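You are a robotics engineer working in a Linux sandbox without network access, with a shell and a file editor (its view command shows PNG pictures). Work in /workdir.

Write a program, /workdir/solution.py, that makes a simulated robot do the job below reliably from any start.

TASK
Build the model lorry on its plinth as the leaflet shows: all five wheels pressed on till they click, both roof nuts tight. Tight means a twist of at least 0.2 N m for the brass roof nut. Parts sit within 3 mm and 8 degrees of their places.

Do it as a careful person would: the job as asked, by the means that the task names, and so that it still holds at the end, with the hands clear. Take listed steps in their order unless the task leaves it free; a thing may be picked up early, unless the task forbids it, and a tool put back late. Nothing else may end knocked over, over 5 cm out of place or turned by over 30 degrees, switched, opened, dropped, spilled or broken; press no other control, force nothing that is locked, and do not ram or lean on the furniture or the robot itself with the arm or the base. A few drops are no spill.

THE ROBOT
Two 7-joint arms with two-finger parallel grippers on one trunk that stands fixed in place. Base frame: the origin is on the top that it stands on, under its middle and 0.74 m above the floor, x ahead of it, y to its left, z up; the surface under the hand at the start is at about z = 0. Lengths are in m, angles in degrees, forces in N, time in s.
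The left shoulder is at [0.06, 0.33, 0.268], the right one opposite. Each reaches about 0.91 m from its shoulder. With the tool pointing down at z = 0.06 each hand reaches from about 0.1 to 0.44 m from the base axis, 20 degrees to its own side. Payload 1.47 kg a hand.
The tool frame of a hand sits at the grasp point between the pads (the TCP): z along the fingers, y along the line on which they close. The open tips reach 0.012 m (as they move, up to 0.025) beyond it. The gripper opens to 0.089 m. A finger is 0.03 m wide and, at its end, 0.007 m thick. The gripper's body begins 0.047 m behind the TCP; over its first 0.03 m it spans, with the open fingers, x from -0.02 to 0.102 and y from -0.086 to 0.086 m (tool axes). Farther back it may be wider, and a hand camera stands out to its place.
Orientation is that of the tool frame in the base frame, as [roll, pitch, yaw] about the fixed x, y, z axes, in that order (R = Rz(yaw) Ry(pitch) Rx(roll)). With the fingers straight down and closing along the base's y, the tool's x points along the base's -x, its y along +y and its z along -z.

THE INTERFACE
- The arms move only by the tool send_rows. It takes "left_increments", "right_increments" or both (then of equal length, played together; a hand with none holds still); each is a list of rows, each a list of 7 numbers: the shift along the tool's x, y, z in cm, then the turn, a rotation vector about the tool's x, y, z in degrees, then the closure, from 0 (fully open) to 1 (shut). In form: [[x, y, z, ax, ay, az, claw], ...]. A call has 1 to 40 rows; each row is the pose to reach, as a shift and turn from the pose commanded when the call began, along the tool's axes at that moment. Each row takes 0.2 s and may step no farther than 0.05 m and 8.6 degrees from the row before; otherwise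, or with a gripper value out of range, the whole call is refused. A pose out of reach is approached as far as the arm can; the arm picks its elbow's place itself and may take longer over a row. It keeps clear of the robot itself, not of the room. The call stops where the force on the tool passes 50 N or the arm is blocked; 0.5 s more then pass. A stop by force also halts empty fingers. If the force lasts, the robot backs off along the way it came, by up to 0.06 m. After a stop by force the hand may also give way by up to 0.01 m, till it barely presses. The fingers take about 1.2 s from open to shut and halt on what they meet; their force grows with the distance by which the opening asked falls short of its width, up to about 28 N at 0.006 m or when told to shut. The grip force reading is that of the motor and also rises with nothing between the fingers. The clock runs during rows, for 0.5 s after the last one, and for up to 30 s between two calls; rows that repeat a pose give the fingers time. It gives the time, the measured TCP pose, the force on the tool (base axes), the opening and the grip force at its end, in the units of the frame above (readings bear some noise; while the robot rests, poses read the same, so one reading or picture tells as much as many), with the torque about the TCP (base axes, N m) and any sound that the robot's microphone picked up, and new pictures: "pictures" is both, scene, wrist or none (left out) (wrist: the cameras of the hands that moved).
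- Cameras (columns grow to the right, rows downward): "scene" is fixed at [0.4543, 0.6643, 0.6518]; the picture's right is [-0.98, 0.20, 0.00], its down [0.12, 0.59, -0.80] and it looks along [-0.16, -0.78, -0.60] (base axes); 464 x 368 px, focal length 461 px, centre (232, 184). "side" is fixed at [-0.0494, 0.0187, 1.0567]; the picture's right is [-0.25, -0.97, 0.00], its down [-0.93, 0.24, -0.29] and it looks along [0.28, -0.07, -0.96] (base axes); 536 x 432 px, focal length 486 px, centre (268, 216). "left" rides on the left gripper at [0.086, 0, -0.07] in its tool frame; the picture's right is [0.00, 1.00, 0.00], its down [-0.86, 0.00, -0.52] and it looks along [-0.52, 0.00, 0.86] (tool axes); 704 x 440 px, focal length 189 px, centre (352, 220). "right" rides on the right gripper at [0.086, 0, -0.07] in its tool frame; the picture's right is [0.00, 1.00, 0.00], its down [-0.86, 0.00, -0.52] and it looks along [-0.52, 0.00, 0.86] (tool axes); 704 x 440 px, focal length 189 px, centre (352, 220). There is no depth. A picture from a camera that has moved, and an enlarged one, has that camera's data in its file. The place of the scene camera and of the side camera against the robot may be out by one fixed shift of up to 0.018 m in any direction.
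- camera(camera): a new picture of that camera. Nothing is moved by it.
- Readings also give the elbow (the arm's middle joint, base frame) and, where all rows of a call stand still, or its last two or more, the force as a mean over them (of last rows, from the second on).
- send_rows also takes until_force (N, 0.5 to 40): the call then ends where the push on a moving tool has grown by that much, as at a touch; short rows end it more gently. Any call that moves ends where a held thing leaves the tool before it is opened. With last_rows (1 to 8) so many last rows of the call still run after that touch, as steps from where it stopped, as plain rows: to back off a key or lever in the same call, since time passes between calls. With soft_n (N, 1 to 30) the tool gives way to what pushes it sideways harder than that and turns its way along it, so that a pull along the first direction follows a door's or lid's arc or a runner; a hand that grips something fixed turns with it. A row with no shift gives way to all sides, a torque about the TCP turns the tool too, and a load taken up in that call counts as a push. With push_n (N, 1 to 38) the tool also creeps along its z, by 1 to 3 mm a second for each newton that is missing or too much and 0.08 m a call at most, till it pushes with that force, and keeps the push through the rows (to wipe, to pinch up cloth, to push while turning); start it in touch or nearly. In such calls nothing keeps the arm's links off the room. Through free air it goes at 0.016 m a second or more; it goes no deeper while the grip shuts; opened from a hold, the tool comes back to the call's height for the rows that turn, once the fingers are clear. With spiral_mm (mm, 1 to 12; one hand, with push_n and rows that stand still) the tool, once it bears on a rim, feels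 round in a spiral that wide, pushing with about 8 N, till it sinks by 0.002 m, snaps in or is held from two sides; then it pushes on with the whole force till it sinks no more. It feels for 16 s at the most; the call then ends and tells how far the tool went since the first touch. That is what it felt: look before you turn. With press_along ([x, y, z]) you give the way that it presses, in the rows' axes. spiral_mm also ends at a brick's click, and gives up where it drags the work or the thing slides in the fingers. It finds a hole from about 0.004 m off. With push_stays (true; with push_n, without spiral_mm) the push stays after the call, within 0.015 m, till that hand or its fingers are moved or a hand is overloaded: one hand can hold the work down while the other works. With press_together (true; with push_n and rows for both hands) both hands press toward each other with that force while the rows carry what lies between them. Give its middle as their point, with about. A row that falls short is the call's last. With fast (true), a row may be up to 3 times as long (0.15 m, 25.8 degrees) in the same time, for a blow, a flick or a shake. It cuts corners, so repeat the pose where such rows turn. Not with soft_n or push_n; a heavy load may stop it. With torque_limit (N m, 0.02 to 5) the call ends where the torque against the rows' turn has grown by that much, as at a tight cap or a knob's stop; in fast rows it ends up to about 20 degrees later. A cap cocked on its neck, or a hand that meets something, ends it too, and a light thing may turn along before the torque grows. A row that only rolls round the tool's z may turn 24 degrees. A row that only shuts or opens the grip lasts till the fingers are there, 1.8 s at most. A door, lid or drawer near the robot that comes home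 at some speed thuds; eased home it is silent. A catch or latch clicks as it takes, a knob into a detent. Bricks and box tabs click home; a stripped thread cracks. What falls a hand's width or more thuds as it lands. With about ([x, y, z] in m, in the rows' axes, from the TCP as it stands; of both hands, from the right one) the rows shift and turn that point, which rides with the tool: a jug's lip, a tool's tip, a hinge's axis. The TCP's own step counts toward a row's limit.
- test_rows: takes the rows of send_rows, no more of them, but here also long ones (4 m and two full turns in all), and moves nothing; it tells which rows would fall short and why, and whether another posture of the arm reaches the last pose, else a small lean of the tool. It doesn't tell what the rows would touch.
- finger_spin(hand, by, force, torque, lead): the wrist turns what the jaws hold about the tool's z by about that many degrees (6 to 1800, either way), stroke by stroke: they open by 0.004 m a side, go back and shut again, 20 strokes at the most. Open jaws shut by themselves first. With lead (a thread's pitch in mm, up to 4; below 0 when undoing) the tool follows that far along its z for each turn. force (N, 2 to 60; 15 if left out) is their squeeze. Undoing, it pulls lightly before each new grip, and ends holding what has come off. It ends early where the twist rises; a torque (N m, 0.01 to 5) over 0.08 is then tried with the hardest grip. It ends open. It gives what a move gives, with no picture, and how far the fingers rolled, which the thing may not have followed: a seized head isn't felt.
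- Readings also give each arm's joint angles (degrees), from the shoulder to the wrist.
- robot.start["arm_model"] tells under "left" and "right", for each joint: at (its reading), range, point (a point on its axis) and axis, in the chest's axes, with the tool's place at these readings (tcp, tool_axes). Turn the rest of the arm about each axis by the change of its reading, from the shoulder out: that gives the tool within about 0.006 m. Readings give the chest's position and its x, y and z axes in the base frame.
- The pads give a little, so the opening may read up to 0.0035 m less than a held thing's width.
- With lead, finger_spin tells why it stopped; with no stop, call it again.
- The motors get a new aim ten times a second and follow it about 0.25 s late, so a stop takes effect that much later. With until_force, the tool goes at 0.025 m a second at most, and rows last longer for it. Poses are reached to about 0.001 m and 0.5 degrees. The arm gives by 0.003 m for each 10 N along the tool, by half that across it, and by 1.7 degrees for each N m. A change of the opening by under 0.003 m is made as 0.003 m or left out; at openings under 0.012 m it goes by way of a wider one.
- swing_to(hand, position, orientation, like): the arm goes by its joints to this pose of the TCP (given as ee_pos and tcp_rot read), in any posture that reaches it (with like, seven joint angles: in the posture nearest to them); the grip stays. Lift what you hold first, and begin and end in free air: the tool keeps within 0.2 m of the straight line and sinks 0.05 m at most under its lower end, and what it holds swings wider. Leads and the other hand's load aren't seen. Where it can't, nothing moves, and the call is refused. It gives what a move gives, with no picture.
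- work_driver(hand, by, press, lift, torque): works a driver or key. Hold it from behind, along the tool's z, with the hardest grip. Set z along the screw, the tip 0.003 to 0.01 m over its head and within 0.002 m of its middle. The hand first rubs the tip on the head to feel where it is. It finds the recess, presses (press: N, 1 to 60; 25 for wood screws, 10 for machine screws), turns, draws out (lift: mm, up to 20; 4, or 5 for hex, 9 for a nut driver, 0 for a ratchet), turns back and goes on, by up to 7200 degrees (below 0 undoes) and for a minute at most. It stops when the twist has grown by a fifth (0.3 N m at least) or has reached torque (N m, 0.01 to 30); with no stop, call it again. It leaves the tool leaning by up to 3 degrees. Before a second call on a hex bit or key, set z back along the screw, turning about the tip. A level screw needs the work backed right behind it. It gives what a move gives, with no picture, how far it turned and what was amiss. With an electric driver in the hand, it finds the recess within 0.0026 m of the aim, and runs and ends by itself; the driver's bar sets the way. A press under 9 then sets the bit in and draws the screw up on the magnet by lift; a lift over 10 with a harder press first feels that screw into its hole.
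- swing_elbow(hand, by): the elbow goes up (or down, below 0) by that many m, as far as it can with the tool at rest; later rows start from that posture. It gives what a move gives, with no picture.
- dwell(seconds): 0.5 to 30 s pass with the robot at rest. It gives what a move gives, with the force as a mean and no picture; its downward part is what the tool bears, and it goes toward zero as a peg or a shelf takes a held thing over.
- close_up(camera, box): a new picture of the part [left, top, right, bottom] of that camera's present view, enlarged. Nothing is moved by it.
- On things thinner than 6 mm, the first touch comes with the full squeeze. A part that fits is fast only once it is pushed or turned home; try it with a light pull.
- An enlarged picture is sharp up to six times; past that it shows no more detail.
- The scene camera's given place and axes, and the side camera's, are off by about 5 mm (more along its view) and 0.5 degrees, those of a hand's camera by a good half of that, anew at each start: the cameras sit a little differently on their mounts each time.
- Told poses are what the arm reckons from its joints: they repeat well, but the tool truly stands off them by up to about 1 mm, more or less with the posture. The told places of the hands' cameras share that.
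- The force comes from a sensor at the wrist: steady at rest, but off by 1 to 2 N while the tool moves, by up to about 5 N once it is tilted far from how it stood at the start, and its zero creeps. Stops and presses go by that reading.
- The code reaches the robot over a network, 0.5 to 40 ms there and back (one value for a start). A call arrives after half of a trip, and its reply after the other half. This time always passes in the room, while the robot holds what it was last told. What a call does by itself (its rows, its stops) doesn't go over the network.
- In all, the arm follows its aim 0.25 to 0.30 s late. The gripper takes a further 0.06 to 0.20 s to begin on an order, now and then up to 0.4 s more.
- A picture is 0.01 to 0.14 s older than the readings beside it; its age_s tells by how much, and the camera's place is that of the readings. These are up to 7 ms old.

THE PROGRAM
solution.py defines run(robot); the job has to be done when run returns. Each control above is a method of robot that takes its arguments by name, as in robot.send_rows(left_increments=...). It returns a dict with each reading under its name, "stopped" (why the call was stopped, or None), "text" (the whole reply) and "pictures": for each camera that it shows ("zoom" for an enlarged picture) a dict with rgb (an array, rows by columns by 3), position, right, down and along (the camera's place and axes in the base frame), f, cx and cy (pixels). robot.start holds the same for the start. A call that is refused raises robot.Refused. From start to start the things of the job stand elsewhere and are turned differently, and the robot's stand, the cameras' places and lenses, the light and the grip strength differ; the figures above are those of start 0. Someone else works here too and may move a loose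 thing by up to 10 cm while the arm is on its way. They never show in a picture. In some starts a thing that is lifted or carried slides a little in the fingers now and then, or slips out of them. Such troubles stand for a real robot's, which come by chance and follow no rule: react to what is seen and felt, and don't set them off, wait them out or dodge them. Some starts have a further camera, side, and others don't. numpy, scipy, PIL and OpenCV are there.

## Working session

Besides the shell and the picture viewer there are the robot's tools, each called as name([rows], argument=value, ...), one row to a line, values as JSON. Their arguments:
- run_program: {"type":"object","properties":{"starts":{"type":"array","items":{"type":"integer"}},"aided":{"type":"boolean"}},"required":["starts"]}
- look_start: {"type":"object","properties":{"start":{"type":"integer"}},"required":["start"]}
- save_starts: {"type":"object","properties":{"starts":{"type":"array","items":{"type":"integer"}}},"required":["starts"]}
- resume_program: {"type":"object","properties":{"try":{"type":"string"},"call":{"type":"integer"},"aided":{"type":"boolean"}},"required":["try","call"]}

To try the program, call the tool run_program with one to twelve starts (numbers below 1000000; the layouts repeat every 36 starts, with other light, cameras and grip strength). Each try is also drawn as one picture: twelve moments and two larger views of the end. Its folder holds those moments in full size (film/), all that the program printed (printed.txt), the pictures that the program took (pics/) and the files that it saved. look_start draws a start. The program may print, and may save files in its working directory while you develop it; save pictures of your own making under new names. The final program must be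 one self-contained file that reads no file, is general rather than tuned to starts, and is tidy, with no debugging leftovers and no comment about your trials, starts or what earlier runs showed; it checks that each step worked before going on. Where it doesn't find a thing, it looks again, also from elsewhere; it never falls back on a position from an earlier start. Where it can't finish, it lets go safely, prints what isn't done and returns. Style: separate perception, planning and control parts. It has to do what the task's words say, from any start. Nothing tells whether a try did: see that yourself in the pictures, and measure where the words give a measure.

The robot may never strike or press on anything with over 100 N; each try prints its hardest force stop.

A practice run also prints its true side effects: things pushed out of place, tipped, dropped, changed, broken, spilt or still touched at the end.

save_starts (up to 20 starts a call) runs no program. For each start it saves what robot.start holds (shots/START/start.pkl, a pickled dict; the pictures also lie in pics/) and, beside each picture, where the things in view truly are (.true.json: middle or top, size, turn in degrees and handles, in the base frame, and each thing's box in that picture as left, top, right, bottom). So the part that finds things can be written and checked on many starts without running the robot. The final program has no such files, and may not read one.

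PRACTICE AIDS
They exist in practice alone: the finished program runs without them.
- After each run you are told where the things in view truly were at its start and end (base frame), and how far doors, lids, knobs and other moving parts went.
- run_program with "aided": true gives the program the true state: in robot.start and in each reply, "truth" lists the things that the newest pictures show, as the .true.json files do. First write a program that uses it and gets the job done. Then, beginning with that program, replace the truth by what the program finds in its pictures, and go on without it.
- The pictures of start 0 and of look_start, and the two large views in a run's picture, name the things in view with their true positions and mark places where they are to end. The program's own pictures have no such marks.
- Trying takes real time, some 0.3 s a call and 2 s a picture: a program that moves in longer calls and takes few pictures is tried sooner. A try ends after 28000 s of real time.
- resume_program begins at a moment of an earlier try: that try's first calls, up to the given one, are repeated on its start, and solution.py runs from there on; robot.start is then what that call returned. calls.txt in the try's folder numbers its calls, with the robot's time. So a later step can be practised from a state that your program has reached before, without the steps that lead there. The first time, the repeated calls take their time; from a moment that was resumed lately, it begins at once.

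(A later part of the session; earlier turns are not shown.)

```bash
cd /workdir; cat src/f2_fitter.py src/e1_arm.py
```

```text
class Fitter:
    """Takes parts up and sets them down."""

    # Where a part that sticks is tried next, across its way in (mm).
    PECKS = ((0, 0), (0, 0), (0, -1.1), (0, 1.1), (1.1, 0), (-1.1, 0), (1.5, -1.5), (-1.5, 1.5), (-1.5, -1.5), (1.5, 1.5))

    def __init__(self, bench, planner, pilot, scout):
        self.bench = bench
        self.planner = planner
        self.pilot = pilot
        self.scout = scout

    def bring(self, move):
        if isinstance(move, Drag):
            return self.drag(move)
        if move.part.kind in BASES:
            return self.shift(move)
        self.take(move)
        if not move.place.rough:
            move.part.haunts.append((move.place.pose(move.place.short * MM), self.bench.bearer(move.place)))
        self.set_down(move.stand.arm, move.place)

    def take(self, move, lift=20 * MM):
        part, grasp, stand, arm = move.part, move.grasp, move.stand, move.stand.arm
        trace("plan", move)
        planned = part.pose
        self.pilot.travel(stand)
        self.scout.glance(arm)
        arm.grip(opened(grasp.width, TAKING_PLAY))
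        self.pilot.go(arm, stand.hover)
        self.scout.inspect(arm, part, SEATED if any(self.bench.occupant(slot) is part for slot in SLOTS) else ASKEW)
        tilted = np.linalg.norm(planned[2, :3] - part.pose[2, :3]) > 3 * DEG
        tool = (part.pose if tilted else slid(planned, part.pose)) @ inverse(planned) @ stand.tool
        part.mark()
        self.pilot.go(arm, raised(tool, arm.aim[2, 3]))
        self.pilot.go(arm, tool, until_force=TOUCH)
        if not arm.closes_on(grasp.width):
            arm.grip(opened(grasp.width, TAKING_PLAY))
            part.lose()
            raise Setback(f"the fingers missed the {part.kind.name}")
        arm.grasp = grasp
        part.put(part.kind.nearest(inverse(grasp.tool), inverse(arm.tool) @ part.pose), arm.palm)
        arm.move(shifted(arm.aim, lift * Z), stride=7 * MM)

    def carrying(self, arm, place, out, aside=(0, 0)):
        """The tool pose that holds the part so far out of a place, and a little aside (mm)."""
        offset = np.dot(aside, [X, np.abs(np.cross(place.way, X))]) * MM
        if place.bearer:
            offset = self.bench.bearer(place).pose[:3, :3] @ offset
        return shifted(self.bench.goal(place, arm.held, out * MM), offset) @ inverse(arm.held.mounting)

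    def sight(self, arm, place):
        """See the held part and what is to bear it in one picture."""
        part, bearer = arm.held, self.bench.bearer(place)
        spot = self.bench.where(place)[:3, 3]
        around = frame(bearer) if place in SLOTS else cuboid(spot, (0.07, 0.07, 0.005))
        view = arm.look_at(np.vstack([frame(part, 4 * MM), around]))
        seen = self.bench.measure_held(view, part)
        if bearer and self.bench.shows(view, bearer.root):
            self.scout.check(view, bearer.root, LOOSE)
            if bearer.bearer:
                self.bench.measure_fitted(view, bearer)
        if place.bearer and not seen:
            raise Setback(f"the {part.kind.name} is not as it was in the hand")

    def set_down(self, arm, place):
        stand = self.planner.putting(arm, place)
        if stand is None:
            raise Setback(f"no way to set the {arm.held.kind.name} down")
        trace("put", stand)
        self.pilot.travel(stand)
        self.scout.glance(arm)
        self.sight(arm, place)
        outside = self.carrying(arm, place, place.entry + 7)
        self.pilot.go(arm, raised(outside, stand.hover[2, 3]), stride=20 * MM)
        if not place.bearer:
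            arm.move(self.carrying(arm, place, place.short or -6), until_force=TOUCH)
            return self.release(arm, place)
        self.pilot.go(arm, outside, until_force=TOUCH)
        attempt = self.thread if place.threaded else self.lower if place.way[2] else self.slide_on
        for aside in self.PECKS:
            self.sight(arm, place)
            if attempt(arm, place, aside):
                return self.release(arm, place)
        self.pilot.go(arm, self.carrying(arm, place, place.entry + 7))
        raise Misfit(f"the {arm.held.kind.name} does not go in")

    def _out(self, arm, place):
        out = self.bench.misfit(place, arm.held)[0] / MM
        trace("out", arm, place)
        return out

    def lower(self, arm, place, aside):
        """Let a part down till it touches. Unless it is home then, lift it off again."""
        self.pilot.go(arm, self.carrying(arm, place, min(self._out(arm, place), place.entry + 3), aside))
        arm.move(self.carrying(arm, place, -2.5, aside), stride=2 * MM, until_force=TOUCH)
        if self._out(arm, place) < place.short + 4.5:
            return True
        arm.move(shifted(arm.aim, 3.5 * MM * Z))
        return False

    def slide_on(self, arm, place, aside):
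        """Slide a wheel onto its axle, bit by bit. The plinth gives way too easily to be felt, so each bit is seen."""
        self.pilot.go(arm, self.carrying(arm, place, place.entry + 3, aside))
        for out, offset, leeway in ((place.entry - 5, aside, 1.7), (place.short, (0, 0), 2.5)):
            arm.move(self.carrying(arm, place, out, offset), stride=2.5 * MM, until_force=TOUCH)
            self.sight(arm, place)
            if self._out(arm, place) > out + leeway:
                arm.move(self.carrying(arm, place, place.entry + 4, offset))
                return False
        return True

    def thread(self, arm, place, aside):
        """Start a nut on its stud with a light push, and try it with a light pull."""
        self.pilot.go(arm, self.carrying(arm, place, place.entry + 3, aside))
        unloaded = arm.force[2]
        arm.move(self.carrying(arm, place, 3, aside), stride=1.5 * MM, until_force=TOUCH)
        self._out(arm, place)
        arm.move(shifted(arm.aim, -1.8 * MM * Z))
        trace("pull", arm.force[2] - unloaded, arm.tool[2, 3] / MM)
        arm.roll(arm.stand.sweep, 15 * DEG)
        self._out(arm, place)
        for _ in range(5):
            arm.move(shifted(arm.aim, 0.9 * MM * Z))
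            trace("pull", arm.force[2] - unloaded, arm.tool[2, 3] / MM)
            if arm.force[2] - unloaded < -2:
                return True
        arm.move(shifted(arm.aim, 3 * MM * Z))
        arm.roll(-arm.stand.sweep)
        return False

    def release(self, arm, place):
        """Let go, lift the hand away and see how the part has come to rest."""
        part, bearer = arm.held, self.bench.bearer(place)
        if place.way[2] and not place.threaded:
            home = self.bench.goal(place, part, place.short * MM)
            part.pose = shifted(part.pose, (home[2, 3] - part.pose[2, 3]) * Z)
        part.hand_to(bearer)
        arm.grip(opened(arm.grasp.width, LEAVING_PLAY))
        if place.rough:
            part.lose()
            back = arm.aim @ pose(-0.06 * Z)
            return arm.reaches(back) and self.pilot.go(arm, back, stride=8 * MM)
        self.pilot.go(arm, shifted(arm.aim, 0.045 * Z), stride=12 * MM)
        self.scout.inspect(arm, part, ASKEW if place.short else SEATED)
        trace("released", self.bench, place, part)

    def let_go(self, arm):
        """Lower what a hand holds onto whatever is under it, and leave it there."""
        arm.move(pose(arm.aim[:3, 3] * [1, 1, 0], arm.aim[:3, :3]), until_force=TOUCH)
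        arm.held.lose()
        arm.grip(opened(arm.grasp.width, TAKING_PLAY))

    def drag(self, move):
        part, stand, arm = move.part, move.stand, move.stand.arm
        trace("drag", part.kind.name, (part.middle / MM).round(), (move.way / MM).round())
        trace("put", stand)
        self.pilot.travel(stand)
        self.scout.glance(arm)
        arm.grip(0)
        self.pilot.go(arm, stand.hover)
        lowest = shifted(stand.tool, -(part.corners[:, 2].max() + 5 * MM) * Z)
        part.mark()
        part.lose()
        if arm.move(stand.tool, until_force=TOUCH) or arm.move(lowest, stride=2 * MM, until_force=TOUCH):
            pressing = shifted(arm.aim, -1.5 * MM * Z)
            arm.move(pressing)
            trace("pressing", arm.force)
            arm.move(shifted(pressing, move.way), stride=4 * MM, until_force=8)

    def shift(self, move):
        """Carry the chassis or a rack to another site, barely off the table."""
        arm, lift = move.stand.arm, 7 * MM
        self.take(move, lift)
        there = self.carrying(arm, move.place, lift / MM)
        if arm.reaches(there):
            arm.move(there, stride=8 * MM, until_force=8)
        arm.move(shifted(arm.aim, -(lift + MM) * Z), stride=2 * MM, until_force=TOUCH)
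        self.release(arm, move.place)


def rolled(first, second):
    """How far a hand that points down has been rolled on from one pose to another, up to nearly a turn."""
    return (heading(inverse(first) @ second) + 10 * DEG) % (2 * np.pi) - 10 * DEG


class Fastener:
    """Presses the wheels home and tightens the nuts."""

    # Twists (N m): the one at which a nut is taken to bear on the roof, and those asked of it in turn to call it tight.
    SNUG = 0.12
    TIGHT = (0.28, 0.25, 0.22)

    def __init__(self, bench, planner, pilot, scout):
        self.bench = bench
        self.planner = planner
        self.pilot = pilot
        self.scout = scout

    def _come_down(self, stand, part, opening):
        """Bring a hand to its stand at the lorry, steered by a look from the hover."""
        if stand is None:
            raise DeadEnd(f"no way to get at the {part.kind.name}")
        trace("put", stand)
        arm, chassis, planned = stand.arm, self.bench.chassis, self.bench.chassis.pose
        self.pilot.travel(stand)
        self.scout.glance(arm)
        arm.grip(opening)
        self.pilot.go(arm, stand.hover)
        self.scout.check(arm.look_at(frame(part, 30 * MM)), chassis, LOOSE)
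        tool = slid(stand.tool, chassis.pose @ inverse(planned) @ stand.tool)
        self.pilot.go(arm, raised(tool, arm.aim[2, 3]))
        self.pilot.go(arm, tool, until_force=TOUCH)
        return arm

    def squeeze(self, step, wheel):
        """Click a wheel home between the fingers, one on its hub and one behind the deck's pins."""
        arm = self._come_down(self.planner.squeezing(step), wheel, FULL_OPENING)
        self.pilot.go(arm, shifted(arm.aim, -SQUEEZE_LEEWAY * self.bench.chassis.pose[:3, :3] @ step.way))
        clicks = arm.clicks
        for _ in range(3):
            if arm.clicks == clicks:
                arm.grip(0)
                arm.stay(3)
                trace("squeezed", arm, arm.clicks - clicks)
                arm.grip(0.07)
        if arm.clicks > clicks:
            wheel.put(step.pose(), self.bench.chassis)
        self.pilot.go(arm, shifted(arm.aim, 0.05 * Z), stride=12 * MM)
        self.scout.inspect(arm, wheel, SEATED if arm.clicks > clicks else ASKEW)
        trace("released", self.bench, step, wheel)

    def press(self, step, wheel):
        """Click the steering wheel home with the shut fingertips."""
        arm = self._come_down(self.planner.pressing(step), wheel, 0)
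        clicks, above = arm.clicks, arm.aim
        for force in (15, 22, 30):
            if arm.clicks == clicks:
                arm.move(shifted(above, -24 * MM * Z), stride=MM, until_force=force)
                trace("pressed", arm, arm.clicks - clicks, (above[2, 3] - arm.tool[2, 3]) / MM)
        self.pilot.go(arm, shifted(above, 0.03 * Z))

    def screw(self, step, nut):
        """Run a nut down stroke by stroke. The last ones are slow, or the whole lorry would turn."""
        stand = self.planner.screwing(step)
        arm = self._come_down(stand, nut, NUT_OPENING)
        strokes = range(int(9 * 2 * np.pi / stand.sweep))
        if not (any(self._stroke(arm, nut, stand.sweep, 23 * DEG, self.SNUG) for _ in strokes)
                and any(self._stroke(arm, nut, 90 * DEG, 3 * DEG, twist) for twist in self.TIGHT)):
            raise Setback("the nut does not come tight")
        nut.put(step.pose(), self.bench.chassis)
        self.pilot.go(arm, shifted(arm.aim, 0.04 * Z), stride=12 * MM)
        self.scout.inspect(arm, nut, SEATED)
        trace("released", self.bench, step, nut)
        if self.bench.misfit(step, nut)[0] > 2.5 * MM:
            raise Setback("the nut is not down")

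    def _stroke(self, arm, nut, angle, stride, twist):
        """Grip the nut, turn it, let go and turn back. Tells whether the twist rose so high."""
        start = arm.aim
        if not arm.closes_on(NUT_WIDTH):
            arm.grip(NUT_OPENING)
            nut.mark()
            nut.lose()
            raise Setback("the fingers missed the nut")
        stopped = arm.roll(angle, stride, torque_limit=twist)
        trace("stroke", arm, rolled(start, arm.tool) / DEG)
        arm.grip(NUT_OPENING)
        arm.roll(-rolled(start, arm.aim))
        if stopped:
            self.pilot.go(arm, start)
        return "torque" in str(stopped)


# ======================================================================================
# Control
# ======================================================================================

TOUCH = 4.0


class Setback(Exception):
    """Something went wrong that another approach may mend."""


class Upset(Setback):
    """A thing is not where it was, through no fault of the approach."""


class Barred(Setback):
    """An arm cannot get to the stand that was planned."""


class Misfit(Setback):
    """A part will not go into its place as it is held."""


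class DeadEnd(Setback):
    """No plan is to be found as things stand."""


class Arm:
    """One arm with its gripper and its camera."""

    def __init__(self, robot, side):
        self.robot = robot
        self.side = side
        self.chain = Chain(robot.start, side)
        self.whole_picture = robot.start["pictures"][side]
        self.reading = robot.start
        self.aim = self.tool
        self.claw = 0.0
        self.mount = CAMERA
        self.calibrated = False
        self.clicks = 0
        self.stand = None
        self.grasp = None
        self.palm = Thing(Kind("hand", Shape(), "dark"))
        self.palm.put(self.tool)

    @property
    def tool(self):
        axes = Rotation.from_euler("xyz", self.reading[self.side + "_tcp_rot"], degrees=True).as_matrix()
        return pose(self.reading[self.side + "_ee_pos"], axes)

    @property
    def posture(self):
        return np.array(self.reading[self.side + "_joint angles"]) * DEG * self.chain.senses

    @property
    def opening(self):
        return self.reading[self.side + "_grip_width"]

    @property
    def force(self):
        return np.array(self.reading[self.side + "_wrist_force"])

    @property
    def held(self):
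        return self.palm.load[0] if self.palm.load else None

    @property
    def wrist(self):
        """The way that the wrist has to stay turned: with a load, as it was when that was taken up."""
        return Chain.wrist(self.stand.above) if self.held else 0

    def _note(self, reply, aim):
        """Keep a reply, and the pose from which the robot will count the next rows. Tells why it stopped, if it did."""
        self.reading = reply
        self.palm.put(self.tool)
        self.clicks += "snap" in str(reply.get("heard"))
        self.aim = self.tool if reply["stopped"] or gap(aim, self.tool)[0] > 12 * MM else aim
        part = self.held
        if part and ("left the tool" in str(reply["stopped"]) or self.opening < self.grasp.width - 6 * MM):
            part.lose()
            raise Upset(f"the {part.kind.name} slipped from the {self.side} hand")
        return reply["stopped"]

    def _rows(self, twists):
        rows = [[*map(float, twist[:3] * 100), *map(float, twist[3:] / DEG), self.claw] for twist in twists]
        return {self.side + "_increments": rows}

    def _send(self, twists, aim, **options):
        return self._note(self.robot.send_rows(**self._rows(twists), **options), aim)

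    def _twists(self, targets, stride):
        twists = [np.zeros(6)]
        for target in targets:
            leg = to_twist(inverse(self.aim) @ target) - twists[-1]
            count = np.ceil(max(np.linalg.norm(leg[:3]) / stride, np.linalg.norm(leg[3:]) / (8 * DEG), 1))
            twists += list(twists[-1] + np.linspace(0, 1, min(int(count), 40 // len(targets)) + 1)[1:, None] * leg)
        return twists[1:]

    def reaches(self, *targets):
        return "short by" not in self.robot.test_rows(**self._rows(self._twists(targets, 30 * MM)))["text"]

    def move(self, *targets, stride=30 * MM, **options):
        """Go in straight lines through some poses."""
        return self._send(self._twists(targets, stride), targets[-1], **options)

    def roll(self, angle, stride=23 * DEG, **options):
        """Turn about the fingers' axis."""
        twists = np.linspace(0, angle, int(abs(angle) / stride) + 2)[1:, None] * np.eye(6)[5]
        return self._send(twists, self.aim @ from_twist(twists[-1]), **options)

    def stay(self, rows):
        return self._send(np.zeros((rows, 6)), self.aim)

    def swing(self, posture):
        target = self.chain.forward(posture[None])[0][0]
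        angles = Rotation.from_matrix(target[:3, :3]).as_euler("xyz", degrees=True)
        reply = self.robot.swing_to(hand=self.side, position=target[:3, 3].tolist(), orientation=angles.tolist(),
                                    like=(posture * self.chain.senses / DEG).tolist())
        return self._note(reply, target)

    def grip(self, opening):
        self.claw = float(np.clip(1 - opening / FULL_OPENING, 0, 1))
        self.stay(2)

    def closes_on(self, width):
        """Shut the fingers. Tells whether they met something that wide."""
        self.grip(0)
        trace("grip", self, width)
        return max(width - 4 * MM, 0.2 * MM) < self.opening < width + 2 * MM

    def _view(self, picture):
        return View(picture["rgb"], self.tool @ self.mount, picture["f"], (picture["cx"] - 0.5, picture["cy"] - 0.5),
                    (draw_hand(round(self.opening, 4)), self.tool))

    def look(self):
        return self._view(self.robot.camera(camera=self.side)["pictures"][self.side])

    def look_at(self, points):
        """An enlarged picture that takes in the points."""
        whole = self.whole_picture
        size = np.array(whole["rgb"].shape[1::-1])
        local = carry(inverse(self.tool @ self.mount), points)
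        pixels = (whole["cx"], whole["cy"]) + whole["f"] * local[:, :2] / np.maximum(local[:, 2:], 0.01)
        low, high = np.clip([pixels.min(0), pixels.max(0)], 0, size)
        half = size / 2 * np.clip(((high - low) / size).max(), 1 / 6, 1)
        middle = np.clip((low + high) / 2, half, size - half)
        box = np.rint(np.r_[middle - half, middle + half]).astype(int).tolist()
        return self._view(self.robot.close_up(camera=self.side, box=box)["pictures"]["zoom"])

    def calibrate(self):
        """Learn how the camera sits, from a close look at the empty fingers."""
        self.grip(50 * MM)
        tip = tip_reach(self.opening)
        view = self.look_at(carry(self.tool, cuboid((0, 0, tip - 0.018), (0.02, 0.039, 0.022))))
        fit = find_mount(view, self.tool, self.opening)
        trace("mount", fit)
        if fit.support > 0.7:
            self.mount, self.calibrated = fit.pose, True


class Pilot:
    """Gets the arms about, one at a time; the one at work is first in the list."""

    def __init__(self, arms, reach):
        self.arms = arms
        self.reach = reach

    @staticmethod
    def go(arm, *targets, **options):
        """A move in straight lines that has to arrive."""
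        stopped = arm.move(*targets, **options)
        if gap(arm.tool, targets[-1])[0] > 3 * MM:
            raise Setback(f"the {arm.side} hand did not arrive: {stopped}")

    @staticmethod
    def rise(arm):
        """Leave the work straight upward, then by the way that the hand came."""
        level, retreat = TRAVEL_LEVEL, np.zeros(3)
        if arm.stand:
            level, retreat = arm.stand.hover[2, 3], (arm.stand.gate - arm.stand.tool)[:3, 3] * [1, 1, 0]
        gate = raised(shifted(arm.aim, retreat), TRAVEL_LEVEL)
        for _ in range(3):
            if arm.tool[2, 3] < TRAVEL_LEVEL - 0.01:
                arm.move(raised(arm.aim, level), gate)

    def fly(self, arm, goal):
        """Swing an arm to a posture. Where the robot refuses a leg, a route that begins otherwise is sought."""
        refused = []
        for _ in range(5):
            routes = (route for route in Router(self.reach, arm, goal).routes()
                      if not any(np.allclose(leg, route[0], atol=2 * DEG) for leg in refused))
            try:
                for leg in next(routes):
                    self._swing(arm, leg)
                return
            except arm.robot.Refused:
                refused.append(leg)
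            except StopIteration:
                break
        raise Barred(f"no way for the {arm.side} arm")

    def _swing(self, arm, posture):
        """One leg of a route. A load that has to tilt on the way is carried in shorter ones."""
        try:
            stopped = arm.swing(posture)
        except arm.robot.Refused:
            if not arm.held or np.abs(posture - arm.posture).max() < 20 * DEG:
                raise
            self._swing(arm, (arm.posture + posture) / 2)
            return self._swing(arm, posture)
        if stopped:
            raise Setback(f"the {arm.side} arm was stopped: {stopped}")

    def park(self, arm):
        self.rise(arm)
        parked = arm.chain.parked(arm.posture, bool(arm.held))
        if np.abs(arm.posture - parked)[:6].max() > 15 * DEG:
            self.fly(arm, parked)

    def travel(self, stand):
        """Bring an arm to the gate of a stand, with the other one out of the way."""
        arm = stand.arm
        self.arms.sort(key=lambda each: each is not arm)
        self.park(self.arms[1])
        self.rise(arm)
        arm.stand = stand
        if np.abs(arm.posture - stand.above).max() > 2 * DEG:
            self.fly(arm, stand.above)
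        if stand.tool[2, 3] < TRAVEL_LEVEL and not arm.reaches(stand.hover, stand.tool):
            raise Barred(f"the {arm.side} hand cannot get down there")
```

```bash
cd /workdir; export OMP_NUM_THREADS=1; python - <<'E'
import glob,re,collections
d=collections.defaultdict(list)
for f in sorted(glob.glob('runs/0[34]*_start*')):
    m=re.match(r'runs/(\d+)_start(\d+)',f); d[int(m[2])%36].append(m[1])
for k in range(36): print(k,d[k])
E
grep -n "STEP\|SETBACK" runs/040_start312/log.txt | head -50; awk '/STEP 11/{p=1} p' runs/040_start312/log.txt | cut -c1-230 | head -120
```

```text
0 ['030', '038']
1 ['036']
2 ['033', '036']
3 []
4 []
5 ['034', '035', '036', '037']
6 ['034', '035']
7 ['036', '038']
8 []
9 ['033', '036']
10 ['035', '036', '037']
11 ['034', '035', '036', '037']
12 ['030', '033', '039']
13 ['034', '035', '039']
14 ['039']
15 ['033', '036', '037', '039']
16 ['039']
17 ['030', '031', '032', '038', '039']
18 ['040']
19 ['038', '040']
20 ['034', '038', '040']
21 ['030', '040']
22 ['034', '035', '036', '037', '040']
23 ['033', '040']
24 ['033', '036', '037', '040']
25 ['040']
26 ['040']
27 ['036', '040']
28 ['038', '040']
29 ['040']
30 []
31 []
32 []
33 ['036']
34 []
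35 []
17:43 STEP 0 wheel clock 48.7 real 141
43:89 STEP 1 wheel clock 127.0 real 333
50:98 SETBACK no way for the left arm
81:167 STEP 2 wheel clock 291.2 real 656
107:213 STEP 3 wheel clock 352.6 real 763
133:261 STEP 4 clockwork unit clock 418.2 real 881
147:288 STEP 5 radiator clock 456.4 real 958
153:300 SETBACK the radiator slipped from the left hand
170:334 STEP 6 bonnet clock 515.7 real 1055
184:359 STEP 7 steering wheel clock 544.4 real 1113
188:370 SETBACK the fingers missed the steering wheel
209:409 STEP 8 seat clock 602.6 real 1213
223:436 STEP 9 load bed clock 633.7 real 1265
242:469 STEP 10 tailboard clock 679.3 real 1366
259:498 STEP 11 sideboard clock 718.1 real 1423
266:510 SETBACK the sideboard slipped from the left hand
274:534 SETBACK the fingers missed the sideboard
281:553 SETBACK the fingers missed the sideboard
293:578 SETBACK the fingers missed the sideboard
299:594 SETBACK the fingers missed the sideboard
302:605 SETBACK no sideboard can be brought to its place
307:615 SETBACK the fingers missed the sideboard
313:633 SETBACK the fingers missed the sideboard
319:651 SETBACK the fingers missed the sideboard
325:669 SETBACK the fingers missed the sideboard
331:688 SETBACK the sideboard is not where it was
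339:716 SETBACK the fingers missed the sideboard
345:731 SETBACK the fingers missed the sideboard
351:748 SETBACK the fingers missed the sideboard
357:765 SETBACK the fingers missed the sideboard
363:782 SETBACK the right arm was stopped: stopped (right hand): the arm was blocked; the commanded pose is now the measured one
368:795 SETBACK the fingers missed the sideboard
374:815 SETBACK the fingers missed the sideboard
380:832 SETBACK the fingers missed the sideboard
386:850 SETBACK the fingers missed the sideboard
392:864 SETBACK the fingers missed the sideboard
398:883 SETBACK the fingers missed the sideboard
406:908 SETBACK the fingers missed the sideboard
412:928 SETBACK the fingers missed the sideboard
498 STEP 11 sideboard clock 718.1 real 1423
498   plan sideboard [ 222. -288.   24.] to load bed w 1.5 tip [ 8.  0. 12.] total 1.90 left lean 30 [-70  16   0 112  -5  22   8] cost 1.37 ret 0.06 sweep 0
505     measure board rack s 0.71 m 0.000 c 0.86 [-0.4 -0.4  0.1 -0.   0.1  0. ] 
505     measure sideboard s 0.69 m 0.000 c 0.98 [-0.1  0.2  1.2  0.6  0.2 -0. ] 
508     grip 1.7 (1.5) 23.6
509   put left lean 30 [-59  -1   0 122 -21  81 141] cost 0.42 ret 0.00 sweep 0
510    ! send_rows stopped in row 4 (left hand): the held thing left the tool; the commanded pose is now the measured one None
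510 SETBACK the sideboard slipped from the left hand
516     measure sideboard s 0.44 m 0.000 c 0.74 [-0.7  0.1  0.1  2.1  3.6  1.3] 
517     measure sideboard s 0.00 m 0.000 c 0.50 [0. 0. 0. 0. 0. 0.] 
522     measure sideboard s 0.51 m 0.000 c 0.81 [-1.8 -0.1  0.1 -0.9 16.6  0.5] 
522   plan sideboard [ 222. -288.   25.] to load bed w 1.5 tip [ 2.  0. 20.] total 1.51 left lean 17 [-69  43   0  58 -16  85   7] cost 1.04 ret 0.00 sweep 0
530     measure board rack s 0.56 m 0.000 c 0.84 [ 0.4  0.1  0.1 -0.3  0.3  0.3] 
530     measure sideboard s 0.52 m 0.000 c 0.64 [ 0.6  0.2  0.7 -0.8 -7.5  0.8] 
533     grip 0.0 (1.5) 22.8
534 SETBACK the fingers missed the sideboard
540     measure sideboard s 0.44 m 0.000 c 0.65 [  0.1   0.2  -0.1   0.4 -14.8   0.3] 
543     measure sideboard s 0.70 m 0.000 c 0.82 [-0.4  0.1 -0.1 -2.3 -1.8  0.5] 
543   plan sideboard [ 221. -287.   26.] to load bed w 1.5 tip [ 4.  0. 15.] total 1.93 left lean 18 [-67  22   0  96 -13  47  12] cost 1.61 ret 0.06 sweep 0
549     measure board rack s 0.57 m 0.000 c 0.90 [ 0.2  0.6  0.   0.  -0.4 -0.2] 
549     measure sideboard s 0.55 m 0.000 c 0.61 [ 0.9 -0.7  0.1  1.8 -1.7 -0.3] 
552     grip 0.0 (1.5) 22.7
553 SETBACK the fingers missed the sideboard
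555    REFUSED swing_to [ 82.  15.  -0.  80.   0.  85. -90.] it found no way there; nothing moved
556    REFUSED swing_to [ 82.  15.  -0.  80.   0.  85. -90.] it found no way there; nothing moved
557    REFUSED swing_to [ 82.  15.  -0.  80.   0.  85. -90.] it found no way there; nothing moved
558    REFUSED swing_to [ 82.  15.  -0.  80.   0.  85. -90.] it found no way there; nothing moved
559    REFUSED swing_to [ 82.  15.  -0.  80.   0.  85. -90.] it found no way there; nothing moved
562     measure sideboard s 0.45 m 0.000 c 0.59 [  1.2  -0.8   0.2   2.  -16.    0.2] 
567     measure sideboard s 0.54 m 0.000 c 0.75 [ 0.2  0.7 -0.1 -5.  -2.7  0.9] 
567   plan sideboard [ 222. -286.   26.] to load bed w 1.5 tip [ 8.  0. 12.] total 2.32 left lean 36 [-70  14   0 118 -22  14  21] cost 1.78 ret 0.06 sweep 0
574     measure board rack s 0.52 m 0.000 c 0.50 [-0.4  0.  -0.   0.7 -1.   0. ] 
574     measure sideboard s 0.48 m 0.000 c 0.65 [-1.6  0.3  0.5 -0.5 -0.6 -0.2] 
577     grip 0.0 (1.5) 22.7
578 SETBACK the fingers missed the sideboard
584     measure sideboard s 0.62 m 0.000 c 0.77 [ 0.4 -0.3  0.2 -3.7  6.8  0.4] 
584   plan sideboard [ 221. -286.   26.] to load bed w 1.5 tip [ 8.  0. 22.] total 2.49 right lean 39 [ -20  -37    0  155   22   95 -128] cost 1.67 ret 0.00 sweep 0
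590     measure board rack s 0.81 m 0.000 c 0.50 [-0.  -0.2  0.2  0.2  0.1 -0. ] 
590     measure sideboard s 0.47 m 0.000 c 0.73 [ 0.6  0.1 -0.2  1.2 -0.1  0.1] 
593     grip 0.0 (1.5) 20.4
594 SETBACK the fingers missed the sideboard
602     measure sideboard s 0.26 m 0.000 c 0.85 [  0.4  -1.3   0.3   5.4 -17.1  -1.2] 
605     measure sideboard s 0.49 m 0.000 c 0.66 [  0.7  -1.2   0.3   6.  -10.6  -0.7] 
605 SETBACK no sideboard can be brought to its place
605   plan sideboard [ 221. -288.   26.] to load bed w 1.5 tip [ 8.  0. 12.] total 2.99 left lean 34 [-30  19 -40 116  29  17 -18] cost 2.49 ret 0.06 sweep 0
611     measure board rack s 0.62 m 0.000 c 0.50 [-0.3  0.2  0.2 -0.   0.4 -0.1] 
611     measure sideboard s 0.53 m 0.000 c 0.58 [-0.1  0.4  0.4 -0.8 -0.1 -0.3] 
614     grip 0.0 (1.5) 22.3
615 SETBACK the fingers missed the sideboard
621     measure sideboard s 0.60 m 0.000 c 0.77 [-0.7 -0.3  0.1 -1.9 10.4  0.2] 
621   plan sideboard [ 221. -287.   27.] to load bed w 1.5 tip [-1.  0. 19.] total 3.04 right lean 15 [ -68  -10   65  129 -163  -70   61] cost 1.79 ret 0.06 sweep 0
629     measure board rack s 0.69 m 0.000 c 0.92 [ 0.6 -0.3  0.3  0.  -0.2  0.1] 
629     measure sideboard s 0.61 m 0.000 c 0.63 [ 0.6  0.3 -0.2  0.1 -2.7  0.5] 
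632     grip 0.0 (1.5) 23.2
633 SETBACK the fingers missed the sideboard
641     measure sideboard s 0.54 m 0.000 c 0.77 [-0.3 -0.4 -0.3 -9.   9.2  1.1] 
641   plan sideboard [ 223. -286.   26.] to load bed w 1.5 tip [-1.  0. 19.] total 2.91 left lean 20 [ -62   45    0   55  -18   88 -167] cost 2.54 ret 0.06 sweep 0
647     measure board rack s 0.61 m 0.000 c 0.73 [-0.1  1.   0.1  0.1  0.3 -0.1] 
647     measure sideboard s 0.63 m 0.000 c 0.75 [-0.2  0.3 -0.  -2.7 -7.   1.4] 
650     grip 0.0 (1.5) 23.1
651 SETBACK the fingers missed the sideboard
657     measure sideboard s 0.63 m 0.000 c 0.82 [ 0.4  0.2 -0.1  2.  -7.7 -0.1] 
657   plan sideboard [ 221. -285.   26.] to load bed w 1.5 tip [ 5.  0. 15.] total 2.72 left lean 46 [-75  13   0 121 -69   2  62] cost 2.16 ret 0.06 sweep 0
665     measure board rack s 0.60 m 0.000 c 0.50 [ 0.1 -0.8 -0.   0.4 -0.8  0.2] 
665     measure sideboard s 0.53 m 0.000 c 0.57 [ 0.2 -0.4 -0.5  1.2 -0.2 -0.4] 
668     grip 0.0 (1.5) 22.4
669 SETBACK the fingers missed the sideboard
675     measure sideboard s 0.37 m 0.000 c 0.70 [-0.3 -0.3  0.2 -0.7 -2.1  0.3] 
680     measure sideboard s 0.48 m 0.000 c 0.89 [-1.1  0.1 -0.5 -1.7 14.2 -0.4] 
680   plan sideboard [ 222. -286.   25.] to load bed w 1.5 tip [-6.  0. 24.] total 3.18 left lean 59 [ -69   12    0  119 -123   15  109] cost 2.11 ret 0.06 sweep 0
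688     measure board rack s 0.93 m 0.000 c 0.50 [ 0.   0.2 -0.2  0.1  0.1 -0.1] 
688     measure sideboard s 0.00 m 0.000 c 0.57 [0. 0. 0. 0. 0. 0.] 
688 SETBACK the sideboard is not where it was
697     measure sideboard s 0.20 m 0.000 c 0.86 [-0.1  0.6 -0.4 11.2 -4.1 -3.1] 
701     measure sideboard s 0.44 m 0.000 c 0.71 [  0.2  -0.4   0.4   3.9 -12.5   0.3] 
704     measure sideboard s 0.62 m 0.000 c 0.77 [-0.   0.4 -0.4 -2.1 -1.5  1.1] 
704   plan sideboard [ 222. -285.   24.] to load bed w 1.5 tip [ 7.  0. 19.] total 3.81 right lean 18 [ -34  -59   40  152   24   97 -124] cost 3.06 ret 0.00 sweep 0
712     measure board rack s 0.64 m 0.000 c 0.65 [ 0.1  0.3  0.1  0.1 -0.   0.1] 
712     measure sideboard s 0.63 m 0.000 c 0.66 [ 0.3 -0.3  0.4  4.6 -3.9 -0.8] 
715     grip 0.0 (1.5) 23.1
716 SETBACK the fingers missed the sideboard
721     measure sideboard s 0.65 m 0.000 c 0.82 [ 0.3  0.4  0.3 -2.1 -0.9  0.3] 
721   plan sideboard [ 222. -285.   25.] to load bed w 1.5 tip [ 8.  0. 22.] total 3.96 right lean 34 [ -14  -40    0  155   20   92 -122] cost 3.14 ret 0.00 sweep 0
727     measure board rack s 0.76 m 0.000 c 0.86 [-0.1 -0.5  0.3  0.1 -0.2 -0. ] 
727     measure sideboard s 0.40 m 0.000 c 0.77 [-2.1 -0.1  0.9 -0.1 -0.6 -3.4] 
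730     grip 0.0 (1.5) 23.0
731 SETBACK the fingers missed the sideboard
737     measure sideboard s 0.70 m 0.000 c 0.91 [ 2.1  0.3 -0.4  3.8  1.6  2.5] 
737   plan sideboard [ 222. -286.   26.] to load bed w 1.5 tip [ 8.  0. 22.] total 3.92 right lean 55 [ 57 -15   0 145 -34  96 133] cost 3.11 ret 0.06 sweep 0
744     measure board rack s 0.86 m 0.000 c 0.50 [ 0.1  0.2  0.1 -0.1  0.1 -0.1] 
744     measure sideboard s 0.40 m 0.000 c 0.84 [-1.7  1.1 -0.1  3.7 -3.8 -5.4] 
747     grip 0.0 (1.5) 22.9
748 SETBACK the fingers missed the sideboard
755     measure sideboard s 0.61 m 0.000 c 0.82 [ 1.2  1.  -0.4 -0.1  1.9  5.1] 
755   plan sideboard [ 221. -284.   26.] to load bed w 1.5 tip [ 0.  0. 15.] total 3.95 left lean 12 [-66  28   0  84 -12  63  11] cost 3.78 ret 0.06 sweep 0
761     measure board rack s 0.59 m 0.000 c 0.90 [-0.2 -0.2  0.1 -0.2  0.1  0.1] 
761     measure sideboard s 0.49 m 0.000 c 0.69 [ 0.  -0.4 -0.5  1.  -2.9 -0.5] 
764     grip 0.0 (1.5) 22.9
765 SETBACK the fingers missed the sideboard
771     measure sideboard s 0.36 m 0.000 c 0.70 [-1.4 -0.6  0.2 -1.1 -6.8  0.5] 
776     measure sideboard s 0.44 m 0.000 c 0.78 [-0.8 -2.1 -0.8 -0.4  8.2  0.2] 
781     measure sideboard s 0.61 m 0.000 c 0.83 [-0.1 -0.  -0.   3.3  7.  -0.6] 
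781   plan sideboard [ 222. -285.   25.] to load bed w 1.5 tip [ 8.  0. 22.] total 4.86 right lean 45 [ -24  -31    0  153   25   97 -132] cost 4.04 ret 0.00 sweep 0
782    ! swing_to stopped (right hand): the arm was blocked; the commanded pose is now the measured one None
782 SETBACK the right arm was stopped: stopped (right hand): the arm was blocked; the commanded pose is now the measured one
782   plan sideboard [ 222. -285.   25.] to load bed w 1.5 tip [0. 0. 8.] total 4.97 right lean 13 [ -51  -29   51  141 -163  -71 -121] cost 4.01 ret 0.00 sweep 0
791     measure board rack s 0.64 m 0.000 c 0.88 [ 0.1 -0.3  0.1 -0.1  0.1 -0.1] 
791     measure sideboard s 0.51 m 0.000 c 0.70 [ 0.1 -0.9 -0.8  5.4 -3.1 -0.7] 
794     grip 0.0 (1.5) 22.8
795 SETBACK the fingers missed the sideboard
805     measure sideboard s 0.50 m 0.000 c 0.72 [ -0.3  -1.5   0.2  -6.1 -14.3   0.7] 
805   plan sideboard [ 219. -288.   24.] to load bed w 1.5 tip [ 5.  0. 15.] total 4.48 left lean 37 [-70  13   0 121   9  10  -5] cost 3.98 ret 0.06 sweep 0
811     measure board rack s 0.60 m 0.000 c 0.50 [-0.4  0.4  0.1  0.1  0.3 -0.1] 
811     measure sideboard s 0.47 m 0.000 c 0.66 [ 0.2 -0.7 -0.1 -1.8 -0.4 -0.5] 
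814     grip 0.0 (1.5) 22.8
815 SETBACK the fingers missed the sideboard
821     measure sideboard s 0.54 m 0.000 c 0.78 [ 1.4  1.1 -0.2 -1.8  7.6  0.4] 
821   plan sideboard [ 222. -286.   24.] to load bed w 1.5 tip [ 8.  0. 22.] total 5.12 left lean 53 [-75  15   0 131   2 -20  -7] cost 4.23 ret 0.00 sweep 0
828     measure board rack s 0.53 m 0.000 c 0.50 [-0.1  0.1  0.1  0.7 -0.8  0.4] 
828     measure sideboard s 0.53 m 0.000 c 0.56 [-0.1 -0.1  0.2  0.6  0.  -0.7] 
```

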